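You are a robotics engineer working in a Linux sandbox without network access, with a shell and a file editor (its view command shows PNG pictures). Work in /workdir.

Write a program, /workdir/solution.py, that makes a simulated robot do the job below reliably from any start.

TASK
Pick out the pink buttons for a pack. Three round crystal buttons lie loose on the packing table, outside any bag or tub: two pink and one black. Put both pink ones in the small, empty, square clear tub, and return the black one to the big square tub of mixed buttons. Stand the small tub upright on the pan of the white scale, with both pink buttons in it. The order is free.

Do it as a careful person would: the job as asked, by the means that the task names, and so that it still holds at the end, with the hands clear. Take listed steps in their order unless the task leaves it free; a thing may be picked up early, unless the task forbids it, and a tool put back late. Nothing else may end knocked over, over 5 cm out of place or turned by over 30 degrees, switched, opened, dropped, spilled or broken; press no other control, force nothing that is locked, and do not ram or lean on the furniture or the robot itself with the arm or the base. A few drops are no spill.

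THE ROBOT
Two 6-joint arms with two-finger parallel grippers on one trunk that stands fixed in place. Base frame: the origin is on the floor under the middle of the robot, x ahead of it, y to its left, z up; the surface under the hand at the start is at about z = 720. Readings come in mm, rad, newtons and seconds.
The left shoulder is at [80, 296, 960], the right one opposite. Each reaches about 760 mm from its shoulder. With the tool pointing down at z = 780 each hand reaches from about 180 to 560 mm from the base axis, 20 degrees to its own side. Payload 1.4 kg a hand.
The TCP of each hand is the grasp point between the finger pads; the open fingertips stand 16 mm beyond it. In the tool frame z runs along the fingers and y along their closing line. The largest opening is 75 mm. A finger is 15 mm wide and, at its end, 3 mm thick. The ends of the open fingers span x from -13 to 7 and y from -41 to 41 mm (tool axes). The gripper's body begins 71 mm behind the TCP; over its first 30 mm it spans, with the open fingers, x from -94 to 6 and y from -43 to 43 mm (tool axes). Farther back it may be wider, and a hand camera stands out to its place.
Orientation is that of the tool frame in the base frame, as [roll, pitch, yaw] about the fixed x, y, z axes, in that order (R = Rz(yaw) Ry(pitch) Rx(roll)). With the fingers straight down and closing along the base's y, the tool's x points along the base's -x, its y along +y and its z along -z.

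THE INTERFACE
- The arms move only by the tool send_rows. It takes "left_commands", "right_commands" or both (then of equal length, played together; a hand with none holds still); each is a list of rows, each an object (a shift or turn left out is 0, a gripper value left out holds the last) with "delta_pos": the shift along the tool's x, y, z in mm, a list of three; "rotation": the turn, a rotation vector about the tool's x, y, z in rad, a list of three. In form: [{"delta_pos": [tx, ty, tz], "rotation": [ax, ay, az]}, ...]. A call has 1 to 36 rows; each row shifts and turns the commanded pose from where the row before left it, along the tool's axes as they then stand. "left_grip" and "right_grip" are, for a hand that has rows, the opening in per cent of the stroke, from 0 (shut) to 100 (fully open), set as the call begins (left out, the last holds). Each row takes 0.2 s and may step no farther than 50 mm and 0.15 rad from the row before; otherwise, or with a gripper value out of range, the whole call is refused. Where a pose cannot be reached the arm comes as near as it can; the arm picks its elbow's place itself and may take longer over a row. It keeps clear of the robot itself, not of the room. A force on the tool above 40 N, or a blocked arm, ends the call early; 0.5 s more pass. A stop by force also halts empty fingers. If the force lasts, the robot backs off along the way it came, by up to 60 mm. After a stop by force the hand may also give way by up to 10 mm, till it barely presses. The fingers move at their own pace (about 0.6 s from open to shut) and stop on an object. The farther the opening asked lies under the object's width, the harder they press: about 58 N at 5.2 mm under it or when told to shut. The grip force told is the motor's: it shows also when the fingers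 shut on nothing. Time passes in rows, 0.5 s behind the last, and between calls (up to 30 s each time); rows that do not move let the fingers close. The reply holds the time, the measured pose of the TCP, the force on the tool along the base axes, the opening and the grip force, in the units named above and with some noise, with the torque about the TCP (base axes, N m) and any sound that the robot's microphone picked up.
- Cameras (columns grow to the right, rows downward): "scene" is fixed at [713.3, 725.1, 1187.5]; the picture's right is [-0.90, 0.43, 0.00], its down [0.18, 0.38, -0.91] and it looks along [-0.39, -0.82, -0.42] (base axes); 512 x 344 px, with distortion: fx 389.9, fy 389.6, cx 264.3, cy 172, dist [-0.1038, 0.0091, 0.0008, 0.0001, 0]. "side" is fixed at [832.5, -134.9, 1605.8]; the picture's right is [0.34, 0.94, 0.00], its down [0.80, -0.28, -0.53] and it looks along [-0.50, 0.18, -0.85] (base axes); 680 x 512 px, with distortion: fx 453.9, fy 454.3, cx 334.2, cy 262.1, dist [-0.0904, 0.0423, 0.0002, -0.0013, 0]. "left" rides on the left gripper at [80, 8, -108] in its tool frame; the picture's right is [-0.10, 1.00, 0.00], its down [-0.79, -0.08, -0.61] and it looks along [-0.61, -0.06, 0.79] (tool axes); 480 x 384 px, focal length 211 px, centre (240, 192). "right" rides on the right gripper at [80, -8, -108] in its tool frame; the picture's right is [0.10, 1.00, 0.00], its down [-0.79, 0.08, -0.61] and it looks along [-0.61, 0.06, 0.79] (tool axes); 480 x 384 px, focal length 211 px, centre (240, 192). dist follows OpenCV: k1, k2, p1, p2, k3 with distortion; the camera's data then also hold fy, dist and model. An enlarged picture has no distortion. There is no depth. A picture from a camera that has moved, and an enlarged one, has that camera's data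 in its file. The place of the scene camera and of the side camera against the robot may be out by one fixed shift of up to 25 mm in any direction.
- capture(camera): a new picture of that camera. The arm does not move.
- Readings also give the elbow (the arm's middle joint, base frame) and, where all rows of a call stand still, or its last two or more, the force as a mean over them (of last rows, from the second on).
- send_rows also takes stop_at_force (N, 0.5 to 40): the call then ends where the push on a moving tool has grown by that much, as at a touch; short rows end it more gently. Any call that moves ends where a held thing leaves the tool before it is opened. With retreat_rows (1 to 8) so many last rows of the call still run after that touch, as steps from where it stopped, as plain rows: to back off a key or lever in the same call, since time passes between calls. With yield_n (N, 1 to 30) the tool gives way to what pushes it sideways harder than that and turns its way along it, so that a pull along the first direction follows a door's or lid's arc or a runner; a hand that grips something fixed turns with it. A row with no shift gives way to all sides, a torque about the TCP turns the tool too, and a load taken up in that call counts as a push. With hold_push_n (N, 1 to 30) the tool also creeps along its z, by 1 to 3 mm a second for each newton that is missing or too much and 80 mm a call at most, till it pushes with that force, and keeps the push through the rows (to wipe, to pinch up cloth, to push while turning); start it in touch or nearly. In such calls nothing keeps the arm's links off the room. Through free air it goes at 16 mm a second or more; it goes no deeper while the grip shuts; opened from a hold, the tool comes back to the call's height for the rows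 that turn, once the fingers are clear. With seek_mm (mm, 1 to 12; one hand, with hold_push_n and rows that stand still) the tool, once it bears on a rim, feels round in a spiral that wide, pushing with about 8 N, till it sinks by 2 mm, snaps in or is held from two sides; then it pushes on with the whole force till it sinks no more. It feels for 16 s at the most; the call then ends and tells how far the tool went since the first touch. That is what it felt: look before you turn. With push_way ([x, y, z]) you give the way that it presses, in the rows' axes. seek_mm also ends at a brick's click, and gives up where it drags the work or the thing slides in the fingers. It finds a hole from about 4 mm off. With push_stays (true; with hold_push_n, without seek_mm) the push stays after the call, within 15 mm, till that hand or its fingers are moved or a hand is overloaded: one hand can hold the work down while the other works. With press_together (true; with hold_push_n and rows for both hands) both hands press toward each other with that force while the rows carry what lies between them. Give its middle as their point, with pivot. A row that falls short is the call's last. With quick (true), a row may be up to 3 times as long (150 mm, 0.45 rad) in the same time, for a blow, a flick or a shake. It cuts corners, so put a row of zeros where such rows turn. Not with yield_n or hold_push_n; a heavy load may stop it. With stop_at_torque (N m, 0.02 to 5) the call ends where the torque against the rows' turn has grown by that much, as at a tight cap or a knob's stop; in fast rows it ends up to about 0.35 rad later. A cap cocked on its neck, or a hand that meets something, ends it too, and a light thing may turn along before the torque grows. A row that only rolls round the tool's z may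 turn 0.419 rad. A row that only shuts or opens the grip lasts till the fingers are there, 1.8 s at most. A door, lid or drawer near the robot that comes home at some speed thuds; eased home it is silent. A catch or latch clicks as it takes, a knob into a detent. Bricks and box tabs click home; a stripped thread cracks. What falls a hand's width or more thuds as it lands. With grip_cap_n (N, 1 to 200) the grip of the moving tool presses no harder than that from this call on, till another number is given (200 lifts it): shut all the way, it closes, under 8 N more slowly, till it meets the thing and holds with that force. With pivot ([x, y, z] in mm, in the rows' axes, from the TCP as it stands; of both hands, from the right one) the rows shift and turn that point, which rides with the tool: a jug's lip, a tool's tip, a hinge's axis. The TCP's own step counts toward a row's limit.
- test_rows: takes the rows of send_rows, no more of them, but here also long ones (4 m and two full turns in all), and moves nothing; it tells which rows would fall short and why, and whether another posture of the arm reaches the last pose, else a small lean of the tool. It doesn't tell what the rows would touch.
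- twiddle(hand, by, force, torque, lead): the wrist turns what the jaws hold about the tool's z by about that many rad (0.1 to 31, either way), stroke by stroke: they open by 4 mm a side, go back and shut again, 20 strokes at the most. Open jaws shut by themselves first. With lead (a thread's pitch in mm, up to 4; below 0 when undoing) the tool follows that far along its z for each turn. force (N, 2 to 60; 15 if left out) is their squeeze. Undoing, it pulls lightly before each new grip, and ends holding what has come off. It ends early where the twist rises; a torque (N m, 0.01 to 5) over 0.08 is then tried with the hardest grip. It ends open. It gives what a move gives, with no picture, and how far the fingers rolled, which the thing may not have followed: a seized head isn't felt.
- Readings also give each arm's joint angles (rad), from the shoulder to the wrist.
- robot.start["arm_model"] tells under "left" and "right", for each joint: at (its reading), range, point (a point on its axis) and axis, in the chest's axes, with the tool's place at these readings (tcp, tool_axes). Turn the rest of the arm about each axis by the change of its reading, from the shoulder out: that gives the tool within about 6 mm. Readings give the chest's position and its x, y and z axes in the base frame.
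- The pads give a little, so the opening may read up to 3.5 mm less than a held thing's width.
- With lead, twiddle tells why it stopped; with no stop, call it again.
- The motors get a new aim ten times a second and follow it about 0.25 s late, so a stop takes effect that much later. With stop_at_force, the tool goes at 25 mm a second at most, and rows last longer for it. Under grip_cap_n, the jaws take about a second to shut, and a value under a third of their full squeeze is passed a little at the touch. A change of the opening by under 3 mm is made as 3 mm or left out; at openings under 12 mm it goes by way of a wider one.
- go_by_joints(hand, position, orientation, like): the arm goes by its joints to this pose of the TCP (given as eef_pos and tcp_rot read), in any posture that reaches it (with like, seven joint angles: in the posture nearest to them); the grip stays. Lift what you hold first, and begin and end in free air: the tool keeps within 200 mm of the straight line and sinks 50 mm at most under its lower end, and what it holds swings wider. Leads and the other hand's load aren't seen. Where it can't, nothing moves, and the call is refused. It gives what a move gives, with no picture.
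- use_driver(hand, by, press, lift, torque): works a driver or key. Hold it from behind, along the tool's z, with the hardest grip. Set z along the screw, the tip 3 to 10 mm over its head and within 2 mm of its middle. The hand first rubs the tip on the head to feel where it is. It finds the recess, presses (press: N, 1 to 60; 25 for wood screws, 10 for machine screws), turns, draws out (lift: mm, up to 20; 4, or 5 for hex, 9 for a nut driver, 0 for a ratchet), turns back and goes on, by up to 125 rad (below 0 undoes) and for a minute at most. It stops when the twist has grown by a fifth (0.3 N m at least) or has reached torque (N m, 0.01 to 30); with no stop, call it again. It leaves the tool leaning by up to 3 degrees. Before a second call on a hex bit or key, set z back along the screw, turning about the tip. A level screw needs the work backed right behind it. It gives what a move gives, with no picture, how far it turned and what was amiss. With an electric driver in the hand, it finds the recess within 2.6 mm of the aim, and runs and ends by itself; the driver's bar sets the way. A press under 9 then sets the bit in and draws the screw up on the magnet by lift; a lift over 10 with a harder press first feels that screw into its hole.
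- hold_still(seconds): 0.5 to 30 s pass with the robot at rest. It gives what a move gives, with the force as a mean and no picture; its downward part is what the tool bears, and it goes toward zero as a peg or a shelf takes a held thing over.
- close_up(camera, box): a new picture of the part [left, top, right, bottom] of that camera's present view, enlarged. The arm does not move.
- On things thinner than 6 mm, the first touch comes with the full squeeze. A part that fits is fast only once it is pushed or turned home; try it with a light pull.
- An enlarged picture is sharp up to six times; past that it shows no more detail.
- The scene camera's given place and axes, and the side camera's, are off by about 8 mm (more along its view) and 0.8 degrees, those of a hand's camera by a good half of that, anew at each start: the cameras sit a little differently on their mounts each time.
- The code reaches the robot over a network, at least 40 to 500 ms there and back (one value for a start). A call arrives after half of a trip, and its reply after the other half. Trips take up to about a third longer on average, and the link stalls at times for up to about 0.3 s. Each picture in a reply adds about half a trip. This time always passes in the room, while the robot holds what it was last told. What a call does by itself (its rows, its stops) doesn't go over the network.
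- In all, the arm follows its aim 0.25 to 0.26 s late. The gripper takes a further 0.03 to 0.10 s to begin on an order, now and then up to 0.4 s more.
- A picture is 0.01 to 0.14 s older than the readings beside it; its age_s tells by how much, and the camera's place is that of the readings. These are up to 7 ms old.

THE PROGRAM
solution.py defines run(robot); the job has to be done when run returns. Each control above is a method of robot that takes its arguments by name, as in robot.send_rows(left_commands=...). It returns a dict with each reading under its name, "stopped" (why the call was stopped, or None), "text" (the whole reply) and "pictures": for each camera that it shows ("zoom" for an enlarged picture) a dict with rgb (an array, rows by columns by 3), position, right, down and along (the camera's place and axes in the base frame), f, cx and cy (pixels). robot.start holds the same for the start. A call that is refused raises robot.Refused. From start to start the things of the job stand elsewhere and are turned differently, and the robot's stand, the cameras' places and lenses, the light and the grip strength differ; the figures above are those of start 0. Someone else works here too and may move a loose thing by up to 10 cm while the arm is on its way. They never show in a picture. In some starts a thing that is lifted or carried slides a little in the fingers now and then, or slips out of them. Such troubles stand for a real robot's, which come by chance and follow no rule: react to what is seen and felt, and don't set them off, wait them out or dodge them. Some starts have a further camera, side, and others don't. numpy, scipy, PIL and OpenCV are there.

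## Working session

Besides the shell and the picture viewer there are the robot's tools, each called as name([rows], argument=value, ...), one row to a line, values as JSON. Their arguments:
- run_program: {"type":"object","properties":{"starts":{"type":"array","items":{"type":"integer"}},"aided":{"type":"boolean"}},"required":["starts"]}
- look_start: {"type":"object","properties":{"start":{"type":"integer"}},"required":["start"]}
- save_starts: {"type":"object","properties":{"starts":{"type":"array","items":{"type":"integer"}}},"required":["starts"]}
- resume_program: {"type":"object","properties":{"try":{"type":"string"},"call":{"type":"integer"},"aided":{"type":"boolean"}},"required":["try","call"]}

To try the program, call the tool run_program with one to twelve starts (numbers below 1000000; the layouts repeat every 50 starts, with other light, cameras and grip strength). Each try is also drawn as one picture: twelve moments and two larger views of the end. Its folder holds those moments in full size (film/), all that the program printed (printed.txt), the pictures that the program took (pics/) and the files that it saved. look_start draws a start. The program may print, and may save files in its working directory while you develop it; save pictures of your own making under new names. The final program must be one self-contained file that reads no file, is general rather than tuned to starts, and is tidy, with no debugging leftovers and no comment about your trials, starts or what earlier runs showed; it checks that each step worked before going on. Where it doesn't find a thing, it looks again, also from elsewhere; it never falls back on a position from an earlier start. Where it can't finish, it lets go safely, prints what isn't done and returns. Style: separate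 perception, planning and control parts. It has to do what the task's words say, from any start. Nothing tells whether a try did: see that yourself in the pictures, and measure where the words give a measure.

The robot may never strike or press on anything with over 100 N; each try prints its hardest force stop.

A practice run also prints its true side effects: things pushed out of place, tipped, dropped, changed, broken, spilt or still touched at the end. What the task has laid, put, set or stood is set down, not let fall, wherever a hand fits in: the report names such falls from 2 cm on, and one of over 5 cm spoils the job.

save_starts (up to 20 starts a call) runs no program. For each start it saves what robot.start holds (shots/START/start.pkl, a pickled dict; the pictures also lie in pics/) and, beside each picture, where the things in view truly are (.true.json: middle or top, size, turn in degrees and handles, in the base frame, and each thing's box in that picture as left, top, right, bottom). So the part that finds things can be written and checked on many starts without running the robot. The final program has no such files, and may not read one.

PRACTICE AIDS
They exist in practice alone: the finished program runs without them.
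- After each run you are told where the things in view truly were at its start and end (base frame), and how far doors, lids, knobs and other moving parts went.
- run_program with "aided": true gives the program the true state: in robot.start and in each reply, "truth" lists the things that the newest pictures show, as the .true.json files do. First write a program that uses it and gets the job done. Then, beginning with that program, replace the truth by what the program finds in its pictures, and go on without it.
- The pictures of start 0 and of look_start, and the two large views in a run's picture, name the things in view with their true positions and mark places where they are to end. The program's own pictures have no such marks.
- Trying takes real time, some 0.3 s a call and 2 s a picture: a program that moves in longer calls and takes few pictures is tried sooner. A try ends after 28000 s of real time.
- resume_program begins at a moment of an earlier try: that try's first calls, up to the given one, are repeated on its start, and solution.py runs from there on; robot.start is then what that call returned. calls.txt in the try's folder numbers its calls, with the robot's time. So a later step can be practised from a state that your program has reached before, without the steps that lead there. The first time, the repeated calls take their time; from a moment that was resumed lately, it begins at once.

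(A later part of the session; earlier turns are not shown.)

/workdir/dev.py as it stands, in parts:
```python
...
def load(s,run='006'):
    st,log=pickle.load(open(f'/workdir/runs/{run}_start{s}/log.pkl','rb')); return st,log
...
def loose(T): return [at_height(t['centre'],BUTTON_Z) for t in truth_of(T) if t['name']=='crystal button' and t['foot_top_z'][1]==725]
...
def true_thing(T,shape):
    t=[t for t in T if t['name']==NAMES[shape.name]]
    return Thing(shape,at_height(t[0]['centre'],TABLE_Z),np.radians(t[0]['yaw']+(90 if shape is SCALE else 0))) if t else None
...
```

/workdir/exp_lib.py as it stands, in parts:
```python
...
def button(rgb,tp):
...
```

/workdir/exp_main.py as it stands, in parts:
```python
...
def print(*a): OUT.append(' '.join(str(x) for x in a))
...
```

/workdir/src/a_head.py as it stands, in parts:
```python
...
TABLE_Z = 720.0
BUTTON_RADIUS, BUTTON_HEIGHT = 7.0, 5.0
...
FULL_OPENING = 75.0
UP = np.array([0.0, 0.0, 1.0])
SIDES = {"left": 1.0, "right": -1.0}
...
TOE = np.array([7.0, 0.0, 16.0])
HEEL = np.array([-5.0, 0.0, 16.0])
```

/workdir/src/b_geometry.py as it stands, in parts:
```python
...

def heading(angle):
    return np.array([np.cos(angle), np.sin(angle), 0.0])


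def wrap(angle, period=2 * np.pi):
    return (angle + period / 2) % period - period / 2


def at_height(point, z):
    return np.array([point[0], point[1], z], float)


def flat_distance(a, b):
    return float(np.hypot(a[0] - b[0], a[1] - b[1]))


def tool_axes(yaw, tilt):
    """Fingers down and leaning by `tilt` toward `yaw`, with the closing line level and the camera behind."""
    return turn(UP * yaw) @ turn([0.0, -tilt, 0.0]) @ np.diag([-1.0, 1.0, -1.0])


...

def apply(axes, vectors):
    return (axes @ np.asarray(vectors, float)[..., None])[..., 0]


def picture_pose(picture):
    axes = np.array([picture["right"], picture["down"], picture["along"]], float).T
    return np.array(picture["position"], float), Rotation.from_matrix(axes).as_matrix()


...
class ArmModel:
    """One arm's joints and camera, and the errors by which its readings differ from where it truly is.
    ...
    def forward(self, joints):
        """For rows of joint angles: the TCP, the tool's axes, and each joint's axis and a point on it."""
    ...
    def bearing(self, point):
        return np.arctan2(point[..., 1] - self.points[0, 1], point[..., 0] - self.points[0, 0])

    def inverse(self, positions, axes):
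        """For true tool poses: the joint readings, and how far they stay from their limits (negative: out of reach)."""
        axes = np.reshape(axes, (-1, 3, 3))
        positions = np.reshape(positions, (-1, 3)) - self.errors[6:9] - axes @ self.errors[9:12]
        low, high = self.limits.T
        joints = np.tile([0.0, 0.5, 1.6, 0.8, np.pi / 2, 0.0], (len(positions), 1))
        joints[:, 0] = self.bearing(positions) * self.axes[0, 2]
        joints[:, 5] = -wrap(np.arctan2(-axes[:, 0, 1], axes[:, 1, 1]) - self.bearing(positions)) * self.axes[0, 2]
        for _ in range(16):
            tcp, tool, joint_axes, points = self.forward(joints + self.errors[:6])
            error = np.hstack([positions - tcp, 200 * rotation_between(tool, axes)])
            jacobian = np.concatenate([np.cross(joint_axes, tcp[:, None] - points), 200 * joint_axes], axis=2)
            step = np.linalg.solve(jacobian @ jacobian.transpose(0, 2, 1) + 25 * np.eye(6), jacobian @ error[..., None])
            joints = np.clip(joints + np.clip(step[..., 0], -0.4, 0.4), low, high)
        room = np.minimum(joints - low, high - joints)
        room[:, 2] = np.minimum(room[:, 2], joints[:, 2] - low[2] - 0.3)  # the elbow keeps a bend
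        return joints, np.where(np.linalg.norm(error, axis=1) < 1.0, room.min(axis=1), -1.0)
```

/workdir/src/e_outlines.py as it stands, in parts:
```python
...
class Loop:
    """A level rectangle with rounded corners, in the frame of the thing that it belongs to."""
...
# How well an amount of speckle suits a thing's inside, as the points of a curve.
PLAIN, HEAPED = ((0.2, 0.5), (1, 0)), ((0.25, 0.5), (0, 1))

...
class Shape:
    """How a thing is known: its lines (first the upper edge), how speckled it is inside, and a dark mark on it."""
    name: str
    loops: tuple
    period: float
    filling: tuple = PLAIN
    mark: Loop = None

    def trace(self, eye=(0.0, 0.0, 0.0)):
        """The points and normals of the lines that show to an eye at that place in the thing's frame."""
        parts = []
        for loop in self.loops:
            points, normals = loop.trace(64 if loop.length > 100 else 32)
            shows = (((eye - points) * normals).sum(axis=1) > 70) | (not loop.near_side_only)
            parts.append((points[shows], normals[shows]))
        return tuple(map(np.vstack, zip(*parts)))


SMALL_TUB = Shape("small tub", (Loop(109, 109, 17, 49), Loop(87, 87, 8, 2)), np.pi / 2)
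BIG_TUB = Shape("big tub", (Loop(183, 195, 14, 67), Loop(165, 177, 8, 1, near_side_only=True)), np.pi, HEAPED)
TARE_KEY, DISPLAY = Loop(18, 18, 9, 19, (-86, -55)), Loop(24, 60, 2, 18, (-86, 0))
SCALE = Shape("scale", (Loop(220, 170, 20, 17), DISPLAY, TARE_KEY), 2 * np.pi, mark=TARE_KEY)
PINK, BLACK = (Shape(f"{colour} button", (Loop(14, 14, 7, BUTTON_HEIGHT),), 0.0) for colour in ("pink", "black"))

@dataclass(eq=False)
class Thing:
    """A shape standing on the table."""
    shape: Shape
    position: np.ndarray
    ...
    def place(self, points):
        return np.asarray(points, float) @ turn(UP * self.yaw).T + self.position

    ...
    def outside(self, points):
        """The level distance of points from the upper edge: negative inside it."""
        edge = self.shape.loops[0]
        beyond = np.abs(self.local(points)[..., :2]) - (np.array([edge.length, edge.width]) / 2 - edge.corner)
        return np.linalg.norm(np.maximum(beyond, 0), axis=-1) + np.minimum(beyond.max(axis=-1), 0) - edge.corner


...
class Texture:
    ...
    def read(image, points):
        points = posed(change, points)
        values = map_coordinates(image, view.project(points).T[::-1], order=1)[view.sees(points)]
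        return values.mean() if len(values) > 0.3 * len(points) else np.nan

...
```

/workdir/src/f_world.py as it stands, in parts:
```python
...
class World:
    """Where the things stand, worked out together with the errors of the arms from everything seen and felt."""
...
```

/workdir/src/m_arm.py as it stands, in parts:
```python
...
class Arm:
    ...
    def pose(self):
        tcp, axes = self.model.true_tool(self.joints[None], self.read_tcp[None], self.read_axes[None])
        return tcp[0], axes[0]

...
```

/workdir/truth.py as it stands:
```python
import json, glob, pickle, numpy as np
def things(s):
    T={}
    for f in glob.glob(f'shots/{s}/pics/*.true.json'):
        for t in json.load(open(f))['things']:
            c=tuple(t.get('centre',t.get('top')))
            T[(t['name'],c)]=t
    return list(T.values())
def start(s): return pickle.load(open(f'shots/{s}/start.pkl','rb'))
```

View /workdir/v/a.png

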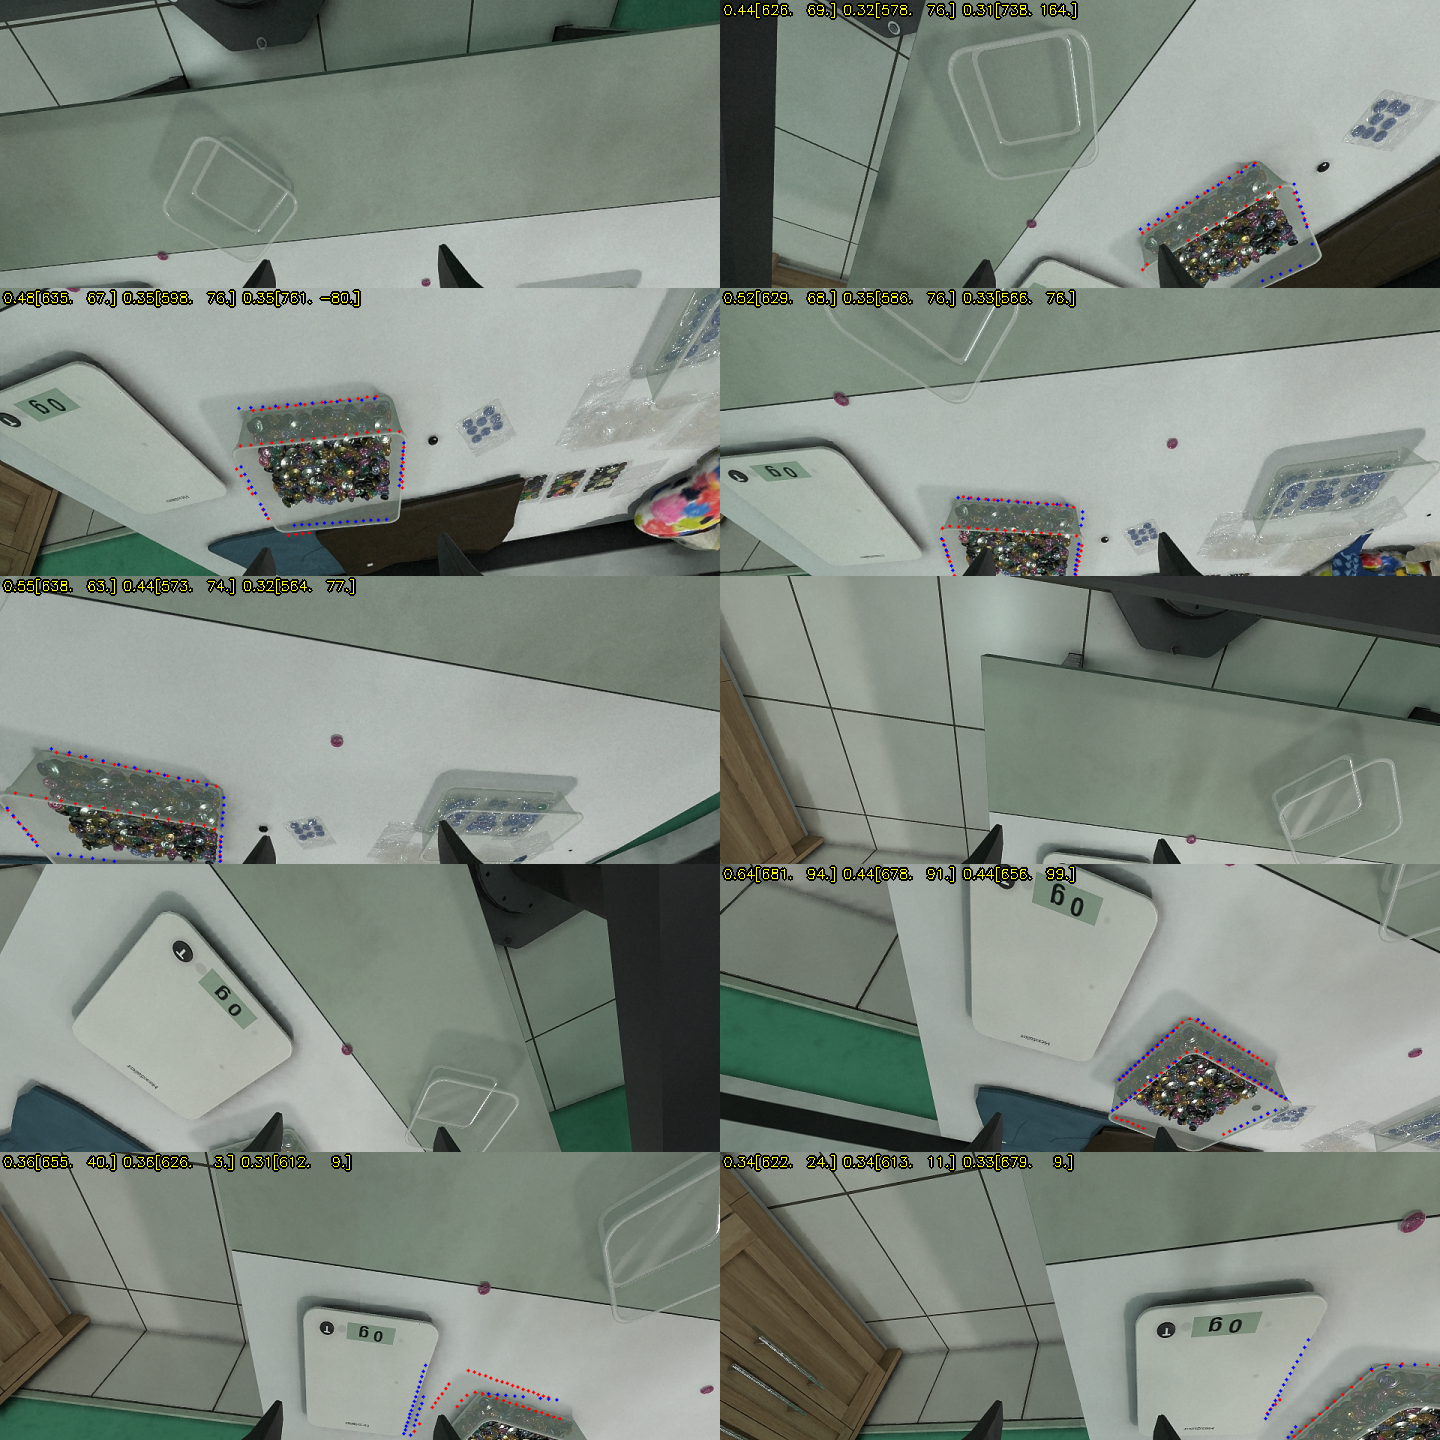

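```bash
cd /workdir && cp -r src src_ctx2 && python - <<'E'
import re
p='src/b_geometry.py'; s=open(p).read()
a=s.index('def tool_axes('); b=s.index('def apply(')
s=s[:a]+s[b:]
s=s.replace('''def picture_pose(''','''# A pose is [x, y, z, yaw, tilt, roll]. At zero angles the fingers point down and the camera is behind them;
# yaw turns the hand to the left, tilt swings the fingers forward and roll swings them to the left.

def tool_axes(angles):
    angles = np.asarray(angles, float)
    euler = angles.reshape(-1, 3)[:, [0, 2, 1]] * [1, 1, -1]
    return Rotation.from_euler("ZXY", euler).as_matrix().reshape(*angles.shape, 3) * [-1, 1, -1]


def pose_of(position, axes):
    return np.r_[position, Rotation.from_matrix(axes * [-1, 1, -1]).as_euler("ZXY")[[0, 2, 1]] * [1, -1, 1]]


def pose_with(tool_point, place, angles):
    """The pose, with these angles, that brings a point of the tool to that place."""
    return np.concatenate([place - apply(tool_axes(angles), tool_point), angles], axis=-1)


def carried(pose, tool_points):
    """Where points that ride with the tool are at that pose."""
    return tool_points @ np.swapaxes(tool_axes(pose[..., 3:]), -1, -2) + pose[..., None, :3]


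def lowest_corner(pose):
    return min(carried(pose, np.array([TOE, HEEL])), key=lambda corner: corner[2])


def raised(pose, rise):
    return pose + np.multiply.outer(rise, np.eye(6)[2])


def withdrawn(pose, z):
    """The pose drawn back along the fingers until the TCP is at height z."""
    fingers = tool_axes(pose[..., 3:])[..., 2]
    shift = fingers * ((z - pose[..., 2]) / fingers[..., 2])[..., None]
    return np.concatenate([pose[..., :3] + shift, pose[..., 3:]], axis=-1)


def subdivided(path, stride):
    """The path in steps of at most `stride`; a turn counts as its arc at 300 mm."""
    poses = [path[0]]
    for start, end in zip(path, path[1:]):
        length = max(np.linalg.norm((end - start)[:3]), 300 * np.linalg.norm((end - start)[3:]))
        poses.extend(np.linspace(start, end, int(length / stride) + 2)[1:])
    return np.array(poses)


def picture_pose(''')
s=s.replace('''def heading(angle):
    return np.array([np.cos(angle), np.sin(angle), 0.0])
''','''def heading(angle):
    return np.stack([np.cos(angle), np.sin(angle), np.zeros_like(angle)], axis=-1)
''')
s=s.replace('''    def inverse(self, positions, axes):
        """For true tool poses: the joint readings, and how far they stay from their limits (negative: out of reach)."""
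        axes = np.reshape(axes, (-1, 3, 3))
        positions = np.reshape(positions, (-1, 3)) - self.errors[6:9] - axes @ self.errors[9:12]
''','''    def inverse(self, poses):
        """For rows of true poses: the joint readings, and how far they stay from their limits (below 0: out of reach)."""
        axes = tool_axes(poses[:, 3:])
        positions = poses[:, :3] - self.errors[6:9] - axes @ self.errors[9:12]
''').replace("-wrap(np.arctan2(-axes[:, 0, 1], axes[:, 1, 1]) - self.bearing(positions))","-wrap(poses[:, 3] - self.bearing(positions))")
open(p,'w').write(s)

p='src/e_outlines.py'; s=open(p).read()
s=s.replace('''PLAIN, HEAPED = ((0.2, 0.5), (1, 0)), ((0.25, 0.5), (0, 1))''','''PLAIN, HEAPED, EITHER = ((0.2, 0.5), (1, 0)), ((0.25, 0.5), (0, 1)), ((0, 1), (1, 1))''')
s=s.replace('''    period: float
    filling''','''    period: float
    draft: float = 0.0
    filling''')
s=s.replace('''"""How a thing is known: its lines (first the upper edge), how speckled it is inside, and a dark mark on it."""''','''"""A kind of thing: its lines (first the upper edge), the turn after which it looks the same, the slope of its
    walls, how speckled it is inside, and a dark mark on it."""''')
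s=s.replace("Loop(87, 87, 8, 2)), np.pi / 2)","Loop(87, 87, 8, 2)), np.pi / 2, 0.23)").replace("near_side_only=True)), np.pi, HEAPED)","near_side_only=True)), np.pi, 0.13, HEAPED)\nOBLONG_TUB = Shape(\"oblong tub\", (Loop(185, 129, 14, 49),), np.pi, 0.2, EITHER)")
s=s.replace('''

@dataclass(eq=False)
class Match:''','''
    def distance(self, points, hollow=False):
        """The distance of points from the thing as a solid, or from its walls alone."""
        above = points[..., 2] - self.position[2] - self.shape.loops[0].height
        beside = self.outside(points) - self.shape.draft * np.minimum(above, 0)
        beside = np.abs(beside) if hollow else beside
        return np.where(above > 0, np.hypot(np.maximum(beside, 0), above), np.maximum(beside, above))


@dataclass(eq=False)
class Match:''')
open(p,'w').write(s)
E
python - <<'E'
import pickle,numpy as np
st=pickle.load(open('/workdir/shots/0/start.pkl','rb'))
m=st['arm_model']['left']; print(np.round(m['range'],2).tolist()); print(np.round(m['point']).tolist())
E
cat > src/g_plan.py <<'E'
# ======================================================================================================
# Planning
# ======================================================================================================

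BUTTON_OPENING, WALL_OPENING = 28.0, 26.0
PINCH_DEPTH = 10.0

# The robot's own beam and shoulders, as opposite corners of boxes.
ROBOT_BOXES = np.array([[(-100, -400, 820), (158, 400, 880)], [(0, 250, 880), (123, 350, 1100)],
                        [(0, -350, 880), (123, -250, 1100)]], float)


def box_points(low, high, spacing=16.0):
    ticks = [np.linspace(a, b, int((b - a) / spacing) + 2) for a, b in zip(low, high)]
    points = np.array(list(itertools.product(*ticks)))
    return points[((points == low) | (points == high)).any(axis=1)]


def hand_points(opening):
    """Points all over the fingers, the gripper's body, the wrist and the camera, in the tool frame."""
    fingers = []
    for z in np.linspace(16, -62, 11):
        back, thickness = (np.interp(-z, (-16, 8, 62), values) for values in ((-5, -23, -94), (3, 8, 26)))
        fingers += [(x, sign * (opening / 2 + y), z) for x in np.linspace(7, back, int((7 - back) / 10) + 2)
                    for y in (0, thickness) for sign in (-1, 1)]
    return np.vstack([fingers, box_points((-94, -46, -101), (6, 46, -66)), box_points((62, -22, -135), (103, 22, -100)),
                      box_points((-80, -36, -220), (-8, 36, -101), 30.0)])


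def pad_window(tilt):
    """The stretch ahead of the fingers' corner on the table over which the pads reach down to a button's girdle."""
    girdle, slope = BUTTON_HEIGHT / 2, np.abs(tilt)
    under_end = np.minimum(girdle / np.tan(slope + 1e-3), TOE[0] - HEEL[0])
    return np.where(tilt > 0, [-girdle * np.tan(slope), under_end], [-under_end, girdle * np.tan(slope + 0.5)])


def button_grasp(place, angles):
    """The pose with the fingers' ends on the surface at `place` and the middle of the pads at a button there."""
    yaw, tilt = angles[..., 0], angles[..., 1]
    corner = np.where(tilt[..., None] > 0, TOE, HEEL)
    return pose_with(corner, place - heading(yaw) * pad_window(tilt).mean(axis=0)[..., None], angles)
E
cat > t16.py <<'E'
from dev import *
st=pickle.load(open('shots/0/start.pkl','rb')); P=hand_points(26); print(len(P))
T={-40:(None,137,171,188,205,237),-30:(140,152,180,192,204,228),-20:(156,174,191,199,209,231),-10:(240,231,205,203,212,234),0:(275,260,219,208,210,231),15:(296,277,228,208,210,227),30:(329,297,243,214,210,219)}
for t,r in T.items():
    o=[]
    for y,x in zip((0,30,60,75,90,105),r):
        if x is None: o.append('   '); continue
        a=np.radians([y,t,0]); p=carried(pose_with(TOE if t>0 else HEEL,np.array([x,-120,720.]),a),P)
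        lo,hi=ROBOT_BOXES[0]; d=np.maximum(lo-p,p-hi); d=np.linalg.norm(np.maximum(d,0),axis=-1)+np.minimum(d.max(-1),0)
        o.append('%3.0f'%d.min())
    print(t,o)
E
python t16.py
```

```text
[[-2.58, 3.02], [-1.54, 2.06], [0.0, 0.0], [0.03, 3.05], [-1.54, 1.54], [0.03, 3.11], [-2.06, 2.06]]
[[60.0, 300.0, -41.0], [80.0, 296.0, 0.0], [80.0, 296.0, 0.0], [113.0, 289.0, 262.0], [360.0, 236.0, 260.0], [398.0, 228.0, 186.0], [360.0, 236.0, 150.0]]
584
-40 ['   ', '-19', ' -5', '  4', '  3', '-10']
-30 ['-19', '-19', ' -9', '  2', '  0', ' -8']
-20 ['-25', '-23', '-14', '  3', '  5', '  4']
-10 [' -4', '-13', '-15', '  1', '  8', '  4']
0 ['  9', ' -3', '-12', '  1', '  6', '  6']
15 ['  6', ' -6', '-15', ' -5', '  6', '  5']
30 [' 21', ' 10', '  4', ' -2', '  6', '  5']
```

```bash
cd /workdir && cat > t16.py <<'E'
from dev import *
from scipy.optimize import differential_evolution
T={-40:(None,137,171,188,205,237),-30:(140,152,180,192,204,228),-20:(156,174,191,199,209,231),-10:(240,231,205,203,212,234),0:(275,260,219,208,210,231),15:(296,277,228,208,210,227),30:(329,297,243,214,210,219)}
poses=np.array([pose_with(TOE if t>0 else HEEL,np.array([x,-120,720.]),np.radians([y,t,0])) for t,r in T.items() for y,x in zip((0,30,60,75,90,105),r) if x])
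def f(v):
    fx,top,cx,cy,cz0,cz1,by,wr,off,bot=v
    P=np.vstack([box_points((-94,-by,-101),(6,by,-66),20.),box_points((62,-cy+off,cz0),(cx,cy+off,cz1),12.),box_points((-44-wr,-wr,-220),(-44+wr,wr,-101),15.)])
    p=carried(poses,P); lo,hi=np.array([-100,-400,bot]),np.array([fx,400,top]); d=np.maximum(lo-p,p-hi)
    return (np.linalg.norm(np.maximum(d,0),axis=-1)+np.minimum(d.max(-1),0)).min(-1)
r=differential_evolution(lambda v:(f(v)**2).mean(),[(130,175),(850,900),(90,130),(10,40),(-160,-115),(-114,-80),(35,65),(25,60),(-10,10),(780,840)],maxiter=80,popsize=12,seed=0,polish=False)
print(r.x,r.fun**.5); print(np.r_[0,f(r.x)].reshape(7,6).round())
E
python t16.py
```

```text
[ 157.   850.1  110.6   10.4 -145.9  -96.3   50.1   31.2   -8.6  806. ] 2.2487641394633098
[[ 0. -1.  3. -0. -2. -1.]
 [ 1.  1. -0. -3. -3.  1.]
 [-2. -2.  3. -0.  2.  1.]
 [-1. -0.  1. -1.  5.  1.]
 [ 2.  2.  3. -0.  3.  3.]
 [-1. -2. -1. -5.  3.  2.]
 [ 1. -2. -1. -6.  3.  2.]]
```

```bash
cd /workdir && python - <<'E'
p='src/g_plan.py'; s=open(p).read()
s=s.replace('''[(-100, -400, 820), (158, 400, 880)], [(0, 250, 880), (123, 350, 1100)],
                        [(0, -350, 880), (123, -250, 1100)]''','''[(-100, -400, 805), (157, 400, 852)], [(0, 250, 850), (123, 350, 1100)],
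                        [(0, -350, 850), (123, -250, 1100)]''')
s=s.replace("box_points((-94, -46, -101), (6, 46, -66)), box_points((62, -22, -135), (103, 22, -100))","box_points((-94, -49, -101), (6, 49, -66)), box_points((62, -19, -146), (110, 19, -96))").replace("box_points((-80, -36, -220), (-8, 36, -101), 30.0)","box_points((-76, -32, -220), (-12, 32, -101), 30.0)")
s+='''

def combinations(*ranges):
    return np.array(list(itertools.product(*ranges)), float)


def height_over(thing):
    """A height for the TCP at which the fingers pass over the thing."""
    return thing.position[2] + thing.shape.loops[0].height + 40


class Setback(Exception):
    """A step cannot be done or did not go as planned; the job goes on from what is seen next."""


class Planner:
    """Chooses one hand's poses and paths by the arm's reach and by the room around the hand.

    Each choice comes with a cost, which is infinite when nothing will do.
    """

    def __init__(self, model, world):
        self.model, self.world = model, world

    def assess(self, poses, points, entering=None, loose=()):
        """For each pose: the joints' margin, and the room between those points of the tool and everything else."""
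        joints, margin = self.model.inverse(poses)
        tcp, axes = self.model.forward(joints)[:2]
        as_read, placed = points @ axes.transpose(0, 2, 1) + tcp[:, None], carried(poses, points)
        distances = [thing.distance(placed, hollow=thing is entering) for thing in self.world.things.values()]
        distances += [button.distance(placed) + 8 for button in loose]
        for low, high in ROBOT_BOXES:
            beyond = np.maximum(low - as_read, as_read - high)
            distances.append(np.linalg.norm(np.maximum(beyond, 0), axis=-1) + np.minimum(beyond.max(axis=-1), 0) + 6)
        return margin, np.min(distances, axis=(0, 2))

    def rate(self, goals, top, points, entering=None, loose=()):
        """The cost of coming down to each goal along the fingers from the height `top`."""
        cost = np.full(len(goals), np.inf)
        chosen = np.flatnonzero(self.model.inverse(goals)[1] > 0.03)
        if len(chosen):
            heights = [goals[chosen, 2] * (1 - share) + top * share for share in (0, 0.2, 0.5, 1)]
            margin, room = np.min([self.assess(withdrawn(goals[chosen], z), points, entering, loose) for z in heights], 0)
            cramp = (np.maximum(22 - room, 0) / 7) ** 2 + (np.maximum(0.2 - margin, 0) / 0.12) ** 2
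            cost[chosen] = np.where((margin > 0) & (room > 0), cramp, np.inf)
        return cost + (wrap(goals[:, 3] - self.model.bearing(goals)) / 1.2) ** 2

    def angles_toward(self, place, tilts, yaw_step=10):
        yaws = self.model.bearing(place) + np.radians(np.arange(-110, 111, yaw_step))
        return combinations(yaws[np.abs(yaws) < 2.8], np.radians(tilts), [0.0])

    def pick(self, button, failed=()):
        """How to take a button, preferably not in a way that has failed."""
        goals = button_grasp(button.position, self.angles_toward(button.position, (-28, -20, 8, 13, 18, 23, 28, 33, 38, 43)))
        others = [other for other in self.world.buttons if other is not button]
        cost = self.rate(goals, TABLE_Z + 95, hand_points(BUTTON_OPENING), loose=others) + np.abs(goals[:, 4] - 0.14) / 0.2
        for pose in failed:
            cost += 3 * np.exp(-(((goals - pose)[:, 3:] / 0.3) ** 2).sum(axis=1))
        return cost.min(), goals[cost.argmin()]

    def deposit(self, tub, depth, taken=()):
        """How to set a button down in a tub, `depth` under its rim and away from the places (tub's frame) taken."""
        edge = tub.shape.loops[0]
        span = np.linspace(-1, 1, 5) * (edge.width / 2 - 32)
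        spots = combinations(span, span, [edge.height - depth])
        angles = self.angles_toward(tub.position, (-20, 6, 15, 24, 33, 42), 22)
        spots, angles = np.repeat(spots, len(angles), axis=0), np.tile(angles, (len(spots), 1))
        goals = button_grasp(tub.place(spots), angles)
        cost = self.rate(goals, height_over(tub), hand_points(BUTTON_OPENING)[::2], entering=tub)
        cost += np.abs(goals[:, 4] - 0.1) / 0.4 + (spots[:, :2] ** 2).sum(axis=1) / span[-1] ** 2 / 2
        for spot in taken:
            cost += 10 * (np.linalg.norm((spots - spot)[:, :2], axis=1) < 21)
        return cost.min(), goals[cost.argmin()]

    def pinches(self, tub):
        """Poses with the jaws on either side of the middle of one of the tub's walls."""
        edge, goals = tub.shape.loops[0], []
        for quarter, tub_side, tilt in combinations(range(4), (-1, 1), np.radians([-20, -10, 0, 8, 16, 24, 32, 40])):
            yaw = wrap(tub.yaw + quarter * np.pi / 2)
            wall = tub.position - tub_side * heading(yaw + np.pi / 2) * (edge.width / 2 - tub.shape.draft * PINCH_DEPTH)
            goals.append([*(wall + UP * (edge.height - PINCH_DEPTH)), yaw, tilt, tub_side * np.arctan(tub.shape.draft)])
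        return np.array(goals)

    def stand(self, pinch, tub, places):
        """How to stand the tub, held in that pinch, on one of these places: the earlier, the better."""
        angles = self.angles_toward(places[0], [0.0]) + [0, pinch[4], pinch[5]]
        foot = (tub.position - pinch[:3]) @ tool_axes(pinch[3:])
        goals = np.vstack([pose_with(foot, place, angles) for place in places])
        cost = self.rate(goals, goals[0, 2] + 50, hand_points(WALL_OPENING)[::2]) + np.repeat(range(len(places)), len(angles))
        return cost.min(), goals[cost.argmin()]

    def viewpoints(self, place, distance):
        """Poses from which the camera has the place well in view, best first and unlike each other."""
        angles = self.angles_toward(place, (-15, 0, 10, 20, 30, 40, 48), 20)
        ahead = self.model.mount_position + self.model.mount_axes @ [0.0, -0.38, 0.925] * distance
        goals = pose_with(ahead, place, angles)
        margin, room = self.assess(goals, hand_points(FULL_OPENING))
        cost = np.abs(goals[:, 4] - 0.1) / 0.3 + wrap(goals[:, 3] - self.model.bearing(place)) ** 2
        cost[(margin < 0.03) | (room < 25) | (goals[:, 2] < TABLE_Z + 80)] = np.inf
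        chosen = []
        while cost.min() < np.inf and len(chosen) < 3:
            chosen.append(goals[cost.argmin()])
            cost[np.linalg.norm(goals[:, 3:] - chosen[-1][3:], axis=1) < 0.45] = np.inf
        return chosen

    def route(self, start, goal, points, shunned=()):
        """A short, clear path; if there is one, a path on which the TCP keeps from over the shunned things."""
        paths = [[start, goal]]
        for x, y, rise in combinations(range(250, 600, 60), range(-360, 361, 60), (0, 50, 110)):
            legs = flat_distance(start, (x, y)), flat_distance(goal, (x, y))
            via = start + (goal - start) * legs[0] / sum(legs)
            paths.append([start, np.r_[x, y, max(start[2], goal[2]) + rise, via[3:]], goal])
        for rise in (0, 40, 80):
            paths.append([start, *(raised(end, max(start[2], goal[2]) + rise - end[2]) for end in (start, goal)), goal])
        paths.sort(key=lambda path: np.linalg.norm(np.diff(path, axis=0)[:, :3] * [1, 1, 2], axis=1).sum())
        needed = min(*self.assess(np.array([start, goal]), points)[1], 20) - 2
        for avoided in (shunned, ()):
            for path in paths:
                poses = subdivided(path, 25.0)
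                if all(thing.outside(poses[:, :3]).min() > min(20, thing.outside(poses[[0, -1], :3]).min() - 2)
                       for thing in avoided):
                    margin, room = self.assess(poses, points)
                    if margin.min() > -0.15 and room.min() > needed:
                        return path[1:]
        raise Setback(f"the {self.model.side} hand has no clear way")
'''
open(p,'w').write(s)
E
cat > t17.py <<'E'
from dev import *
from truth import things,start
from multiprocessing import Pool
import time
def world(s):
    st=start(s); T=things(s); M={h:ArmModel(st,h) for h in SIDES}; W=World(M)
    for sh in(SMALL_TUB,BIG_TUB): W.things[sh]=true_thing(T,sh)
    pan=[t for t in T if t['name']=='button scale pan'][0]; yaw=np.radians(pan['yaw']+90)
    W.things[SCALE]=Thing(SCALE,at_height(pan['top'],720)-18*heading(yaw),yaw)
    ob=[t for t in T if t['name']=='oblong tub']
    if ob: W.things[OBLONG_TUB]=Thing(OBLONG_TUB,at_height(ob[0]['centre'],720),np.radians(ob[0]['yaw']))
    W.buttons=[Thing(PINK,at_height(b,720)) for b in sorted(loose(T),key=lambda b:b[1])]
    return W,{h:Planner(M[h],W) for h in SIDES}
def f(c,g,m): return f'{c:4.1f} {np.degrees(wrap(g[3]-m.bearing(g))):4.0f}{np.degrees(g[4]):4.0f}' if c<np.inf else '  --        '
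def one(s):
    W,P=world(s); o=f'{s:2d}'; t=time.time()
    for b in W.buttons:
        r={h:p.pick(b) for h,p in P.items()}; h=min(r,key=lambda h:r[h][0]); o+=f' |{h[0]}'+f(*r[h],P[h].model)
    o+=' ||'
    for h,p in P.items(): o+=' '+h[0]+f(*p.deposit(W.things[SMALL_TUB],46),p.model)
    p=P['left']; o+=' B'+f(*p.deposit(W.things[BIG_TUB],40),p.model)
    p=P['right']; tub=W.things[SMALL_TUB]; G=p.pinches(tub); c=p.rate(G,height_over(tub),hand_points(WALL_OPENING),tub)
    pan=W.things[SCALE].place([18,0,18]); best=min(((c[i]+p.stand(G[i],tub,[pan])[0]+abs(G[i,4])/.4,i) for i in np.flatnonzero(c<np.inf)),default=(np.inf,0))
    o+=' T'+f(best[0],G[best[1]],p.model)+f' {time.time()-t:.0f}s'
    return o
if __name__=='__main__':
  with Pool(2) as p:
    for o in p.imap(one,[int(a) for a in sys.argv[1:]] or range(40)): print(o)
E
OMP_NUM_THREADS=1 python t17.py
```

```text
 0 |l 0.0    0   8 |l 1.2  -10  18 |l 0.0    0   8 || l 0.6   -4   6 r 0.3   -1   6 B 0.1    2   6 T 2.0   14   0 5s
 1 |l 0.1  -20   8 |l 1.9   90   8 |l 0.0    0   8 || l 1.0  -47  15 r 1.3   22   6 B 0.0    0   6 T 2.2  -30   0 5s
 2 |l 0.0    0   8 |l 0.0    0   8 |l 0.0    0   8 || l 0.6  -22  15 r 0.6   21   6 B 0.9    1  24 T 1.9  -25   0 4s
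 3 |l 0.0    0   8 |l 0.2   30   8 |l 0.0    0   8 || l 0.5   -3   6 r 0.4    0  15 B 1.0   -2  24 T 1.8   21   0 5s
 4 |l 0.0    0   8 |l 2.6  100   8 |l 0.3   20   8 || l 0.6   22   6 r 0.5   22   6 B 0.5    2  15 T 2.0  -37   0 5s
 5 |r 2.2  -20  13 |l 0.0    0   8 |l 0.0    0   8 || l 0.5   23   6 r 0.7   -1  15 B 0.9    2  24 T 2.3   31   8 3s
 6 |r 0.3   40   8 |l 0.0    0   8 |l 0.0    0   8 || l 0.4   22   6 r 0.4   22   6 B 0.7    2  15 T 1.9   35   0 5s
 7 |l 0.0    0   8 |l 0.0   10   8 |l 0.0    0   8 || l 0.4  -24   6 r 0.4    0   6 B 0.9    1  24 T 1.7    0   0 5s
 8 |r 2.5   10 -20 |l 0.0    0   8 |l 1.5   80   8 || l 0.6   21  15 r 0.6   21  15 B 0.9    1  24 T 2.2  -26   8 4s
 9 |l 0.0  -10   8 |l 0.0    0   8 |l 0.0    0   8 || l 1.6  -51  15 r 2.2   24   6 B 0.1    3   6 T 2.6   22  16 4s
10 |r 0.1   20   8 |l 0.0    0   8 |l 2.2    0  33 || l 1.0  -28   6 r 0.8   22  15 B 0.7   -1  15 T 1.7   -6   0 4s
11 |r 0.0    0   8 |l 1.0    0  18 |l 0.0    0   8 || l 0.4    0  15 r 0.4   -1   6 B 0.7   -2  15 T 1.8    4   0 5s
12 |l 0.0    0   8 |l 0.0    0   8 |l 0.0    0   8 || l 0.6   20   6 r 0.6   21  15 B 1.0   -0  24 T 2.1  -28   0 4s
13 |l 0.0    0   8 |l 1.9   10  23 |l 0.0    0   8 || l 0.5   -4   6 r 0.5   23   6 B 1.3    2  33 T 2.6  -56   0 4s
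14 |r 0.0    0   8 |l 0.0    0   8 |l 0.0    0   8 || l 0.5   -3   6 r 0.7   22  15 B 0.9   -2  24 T 1.7   16   0 5s
15 |l 0.2  -30   8 |l 1.7   90   8 |l 0.0    0   8 || l 0.7  -27   6 r 0.4    0   6 B 0.0    0   6 T 2.5   14  16 5s
16 |l 0.0    0   8 |l 0.0    0   8 |l 0.0    0   8 || l 0.4   22   6 r 0.5   22   6 B 1.1   -2  24 T 2.0  -39   0 5s
17 |l 0.0    0   8 |l 0.0    0   8 |l 0.0    0   8 || l 0.5  -22  15 r 0.4  -23   6 B 0.3   -2   6 T 2.4  -13  16 5s
18 |l 0.0  -10   8 |l 2.6   10  33 |l 0.0    0   8 || l 0.8  -25  15 r 0.7   22  15 B 0.9    1  24 T 1.8   20   0 4s
19 |r 0.0  -10   8 |l 0.5   10  13 |l 1.7    0  28 || l 0.4    0  15 r 0.4    0   6 B 1.0   -1  24 T 2.1    1   0 4s
20 |l 0.0    0   8 |l 0.0    0   8 |l 0.0    0   8 || l 0.7  -23  15 r 0.4   22   6 B 0.1    3   6 T 2.1  -45   0 5s
21 |l 0.0  -10   8 |l 0.0    0   8 |l 0.0    0   8 || l 1.0  -47  15 r 0.8   21  15 B 0.0    0   6 T 2.1  -12   8 4s
22 |l 0.0    0   8 |l 0.4    0  13 |l 2.2    0  33 || l 0.5   -1  15 r 0.6   22   6 B11.6    1  42 T 2.4  -37   0 3s
23 |l 0.0  -10   8 |l 0.0    0   8 |l 0.0    0   8 || l 0.4   -1   6 r 0.9   22  24 B 0.3   -1   6 T 2.2   32   8 4s
24 |r 0.1   20   8 |l 0.5   10  13 |l 0.0    0   8 || l 0.6   -3   6 r 0.5   -1   6 B 0.9    2  24 T 2.1   34   0 5s
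25 |r 0.0   10   8 |l 2.6  -10  33 |l 0.0    0   8 || l 0.6   20   6 r 0.6   21   6 B 0.7   -2  15 T 1.8  -21   0 4s
26 |r 0.8   60   8 |l 0.0    0   8 |l 0.4    0  13 || l 0.3   -1   6 r 0.5   -1   6 B 0.9    0  24 T 1.8   22   0 4s
27 |l 0.0    0   8 |l 9.1  -10  43 |l 0.2   10   8 || l 0.6   21  15 r 0.6  -23  15 B 0.9   -2  15 T 2.2  -22   8 4s
28 |r 0.3   40   8 |l 0.3   40   8 |l 0.0    0   8 || l 0.8  -25  15 r 0.6   22  15 B 0.3   -0   6 T 1.9   31   0 5s
29 |l 0.0    0   8 |l 0.0    0   8 |l 0.0    0   8 || l 0.4   22   6 r 0.5   22   6 B 0.5   -0   6 T 1.8   30   0 5s
30 |r 0.2  -30   8 |l 0.0    0   8 |l 0.3  -40   8 || l 0.6  -22  15 r 0.6  -22  15 B 0.5    1  15 T 1.7  -16   0 5s
31 |l 0.0    0   8 |l 2.6  -40  33 |l 0.0    0   8 || l 0.4   22   6 r 0.6   21  15 B 0.9    2  24 T 2.0  -39   0 4s
32 |r 6.4  -39 -28 |l 0.0  -10   8 |l 0.0    0   8 || l 0.4  -24   6 r 0.6   -1   6 B 0.5    1  15 T 1.7  -11   0 5s
33 |r 3.1    0 -28 |l 4.1   90 -20 |l 0.9   50   8 || l 1.1  -48  15 r 1.9    1   6 B 0.3   -2   6 T 2.1    9   8 4s
34 |l 0.0    0   8 |l 0.1   20   8 |l 0.1   20   8 || l 0.5  -25   6 r 0.5  -22   6 B 0.5    2  15 T 1.7  -10   0 5s
35 |r 0.4   40   8 |l 0.9    0  18 |l 0.0    0   8 || l 0.5   21   6 r 0.6   21   6 B 1.3    1  33 T 2.1  -29   0 4s
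36 |l 0.0    0   8 |l 3.1  -30  38 |l 0.0    0   8 || l 0.4  -24   6 r 0.5  -22  15 B 1.3    0  33 T 2.0   -5   0 4s
37 |l 0.0    0   8 |l 2.2    0  33 |l 0.0    0   8 || l 0.6   21   6 r 0.6   21   6 B 2.3   20  42 T 2.2  -20   0 4s
38 |l 0.4  -40   8 |l 0.4    0  13 |l 0.0    0   8 || l 0.5   -3   6 r 0.5   22  15 B 0.0    0   6 T 2.1   28   0 5s
39 |l 0.0    0   8 |l 0.4    0  13 |l 0.0    0   8 || l 0.7  -27   6 r 0.4    0   6 B 0.0    0   6 T 2.1   15   8 5s
```

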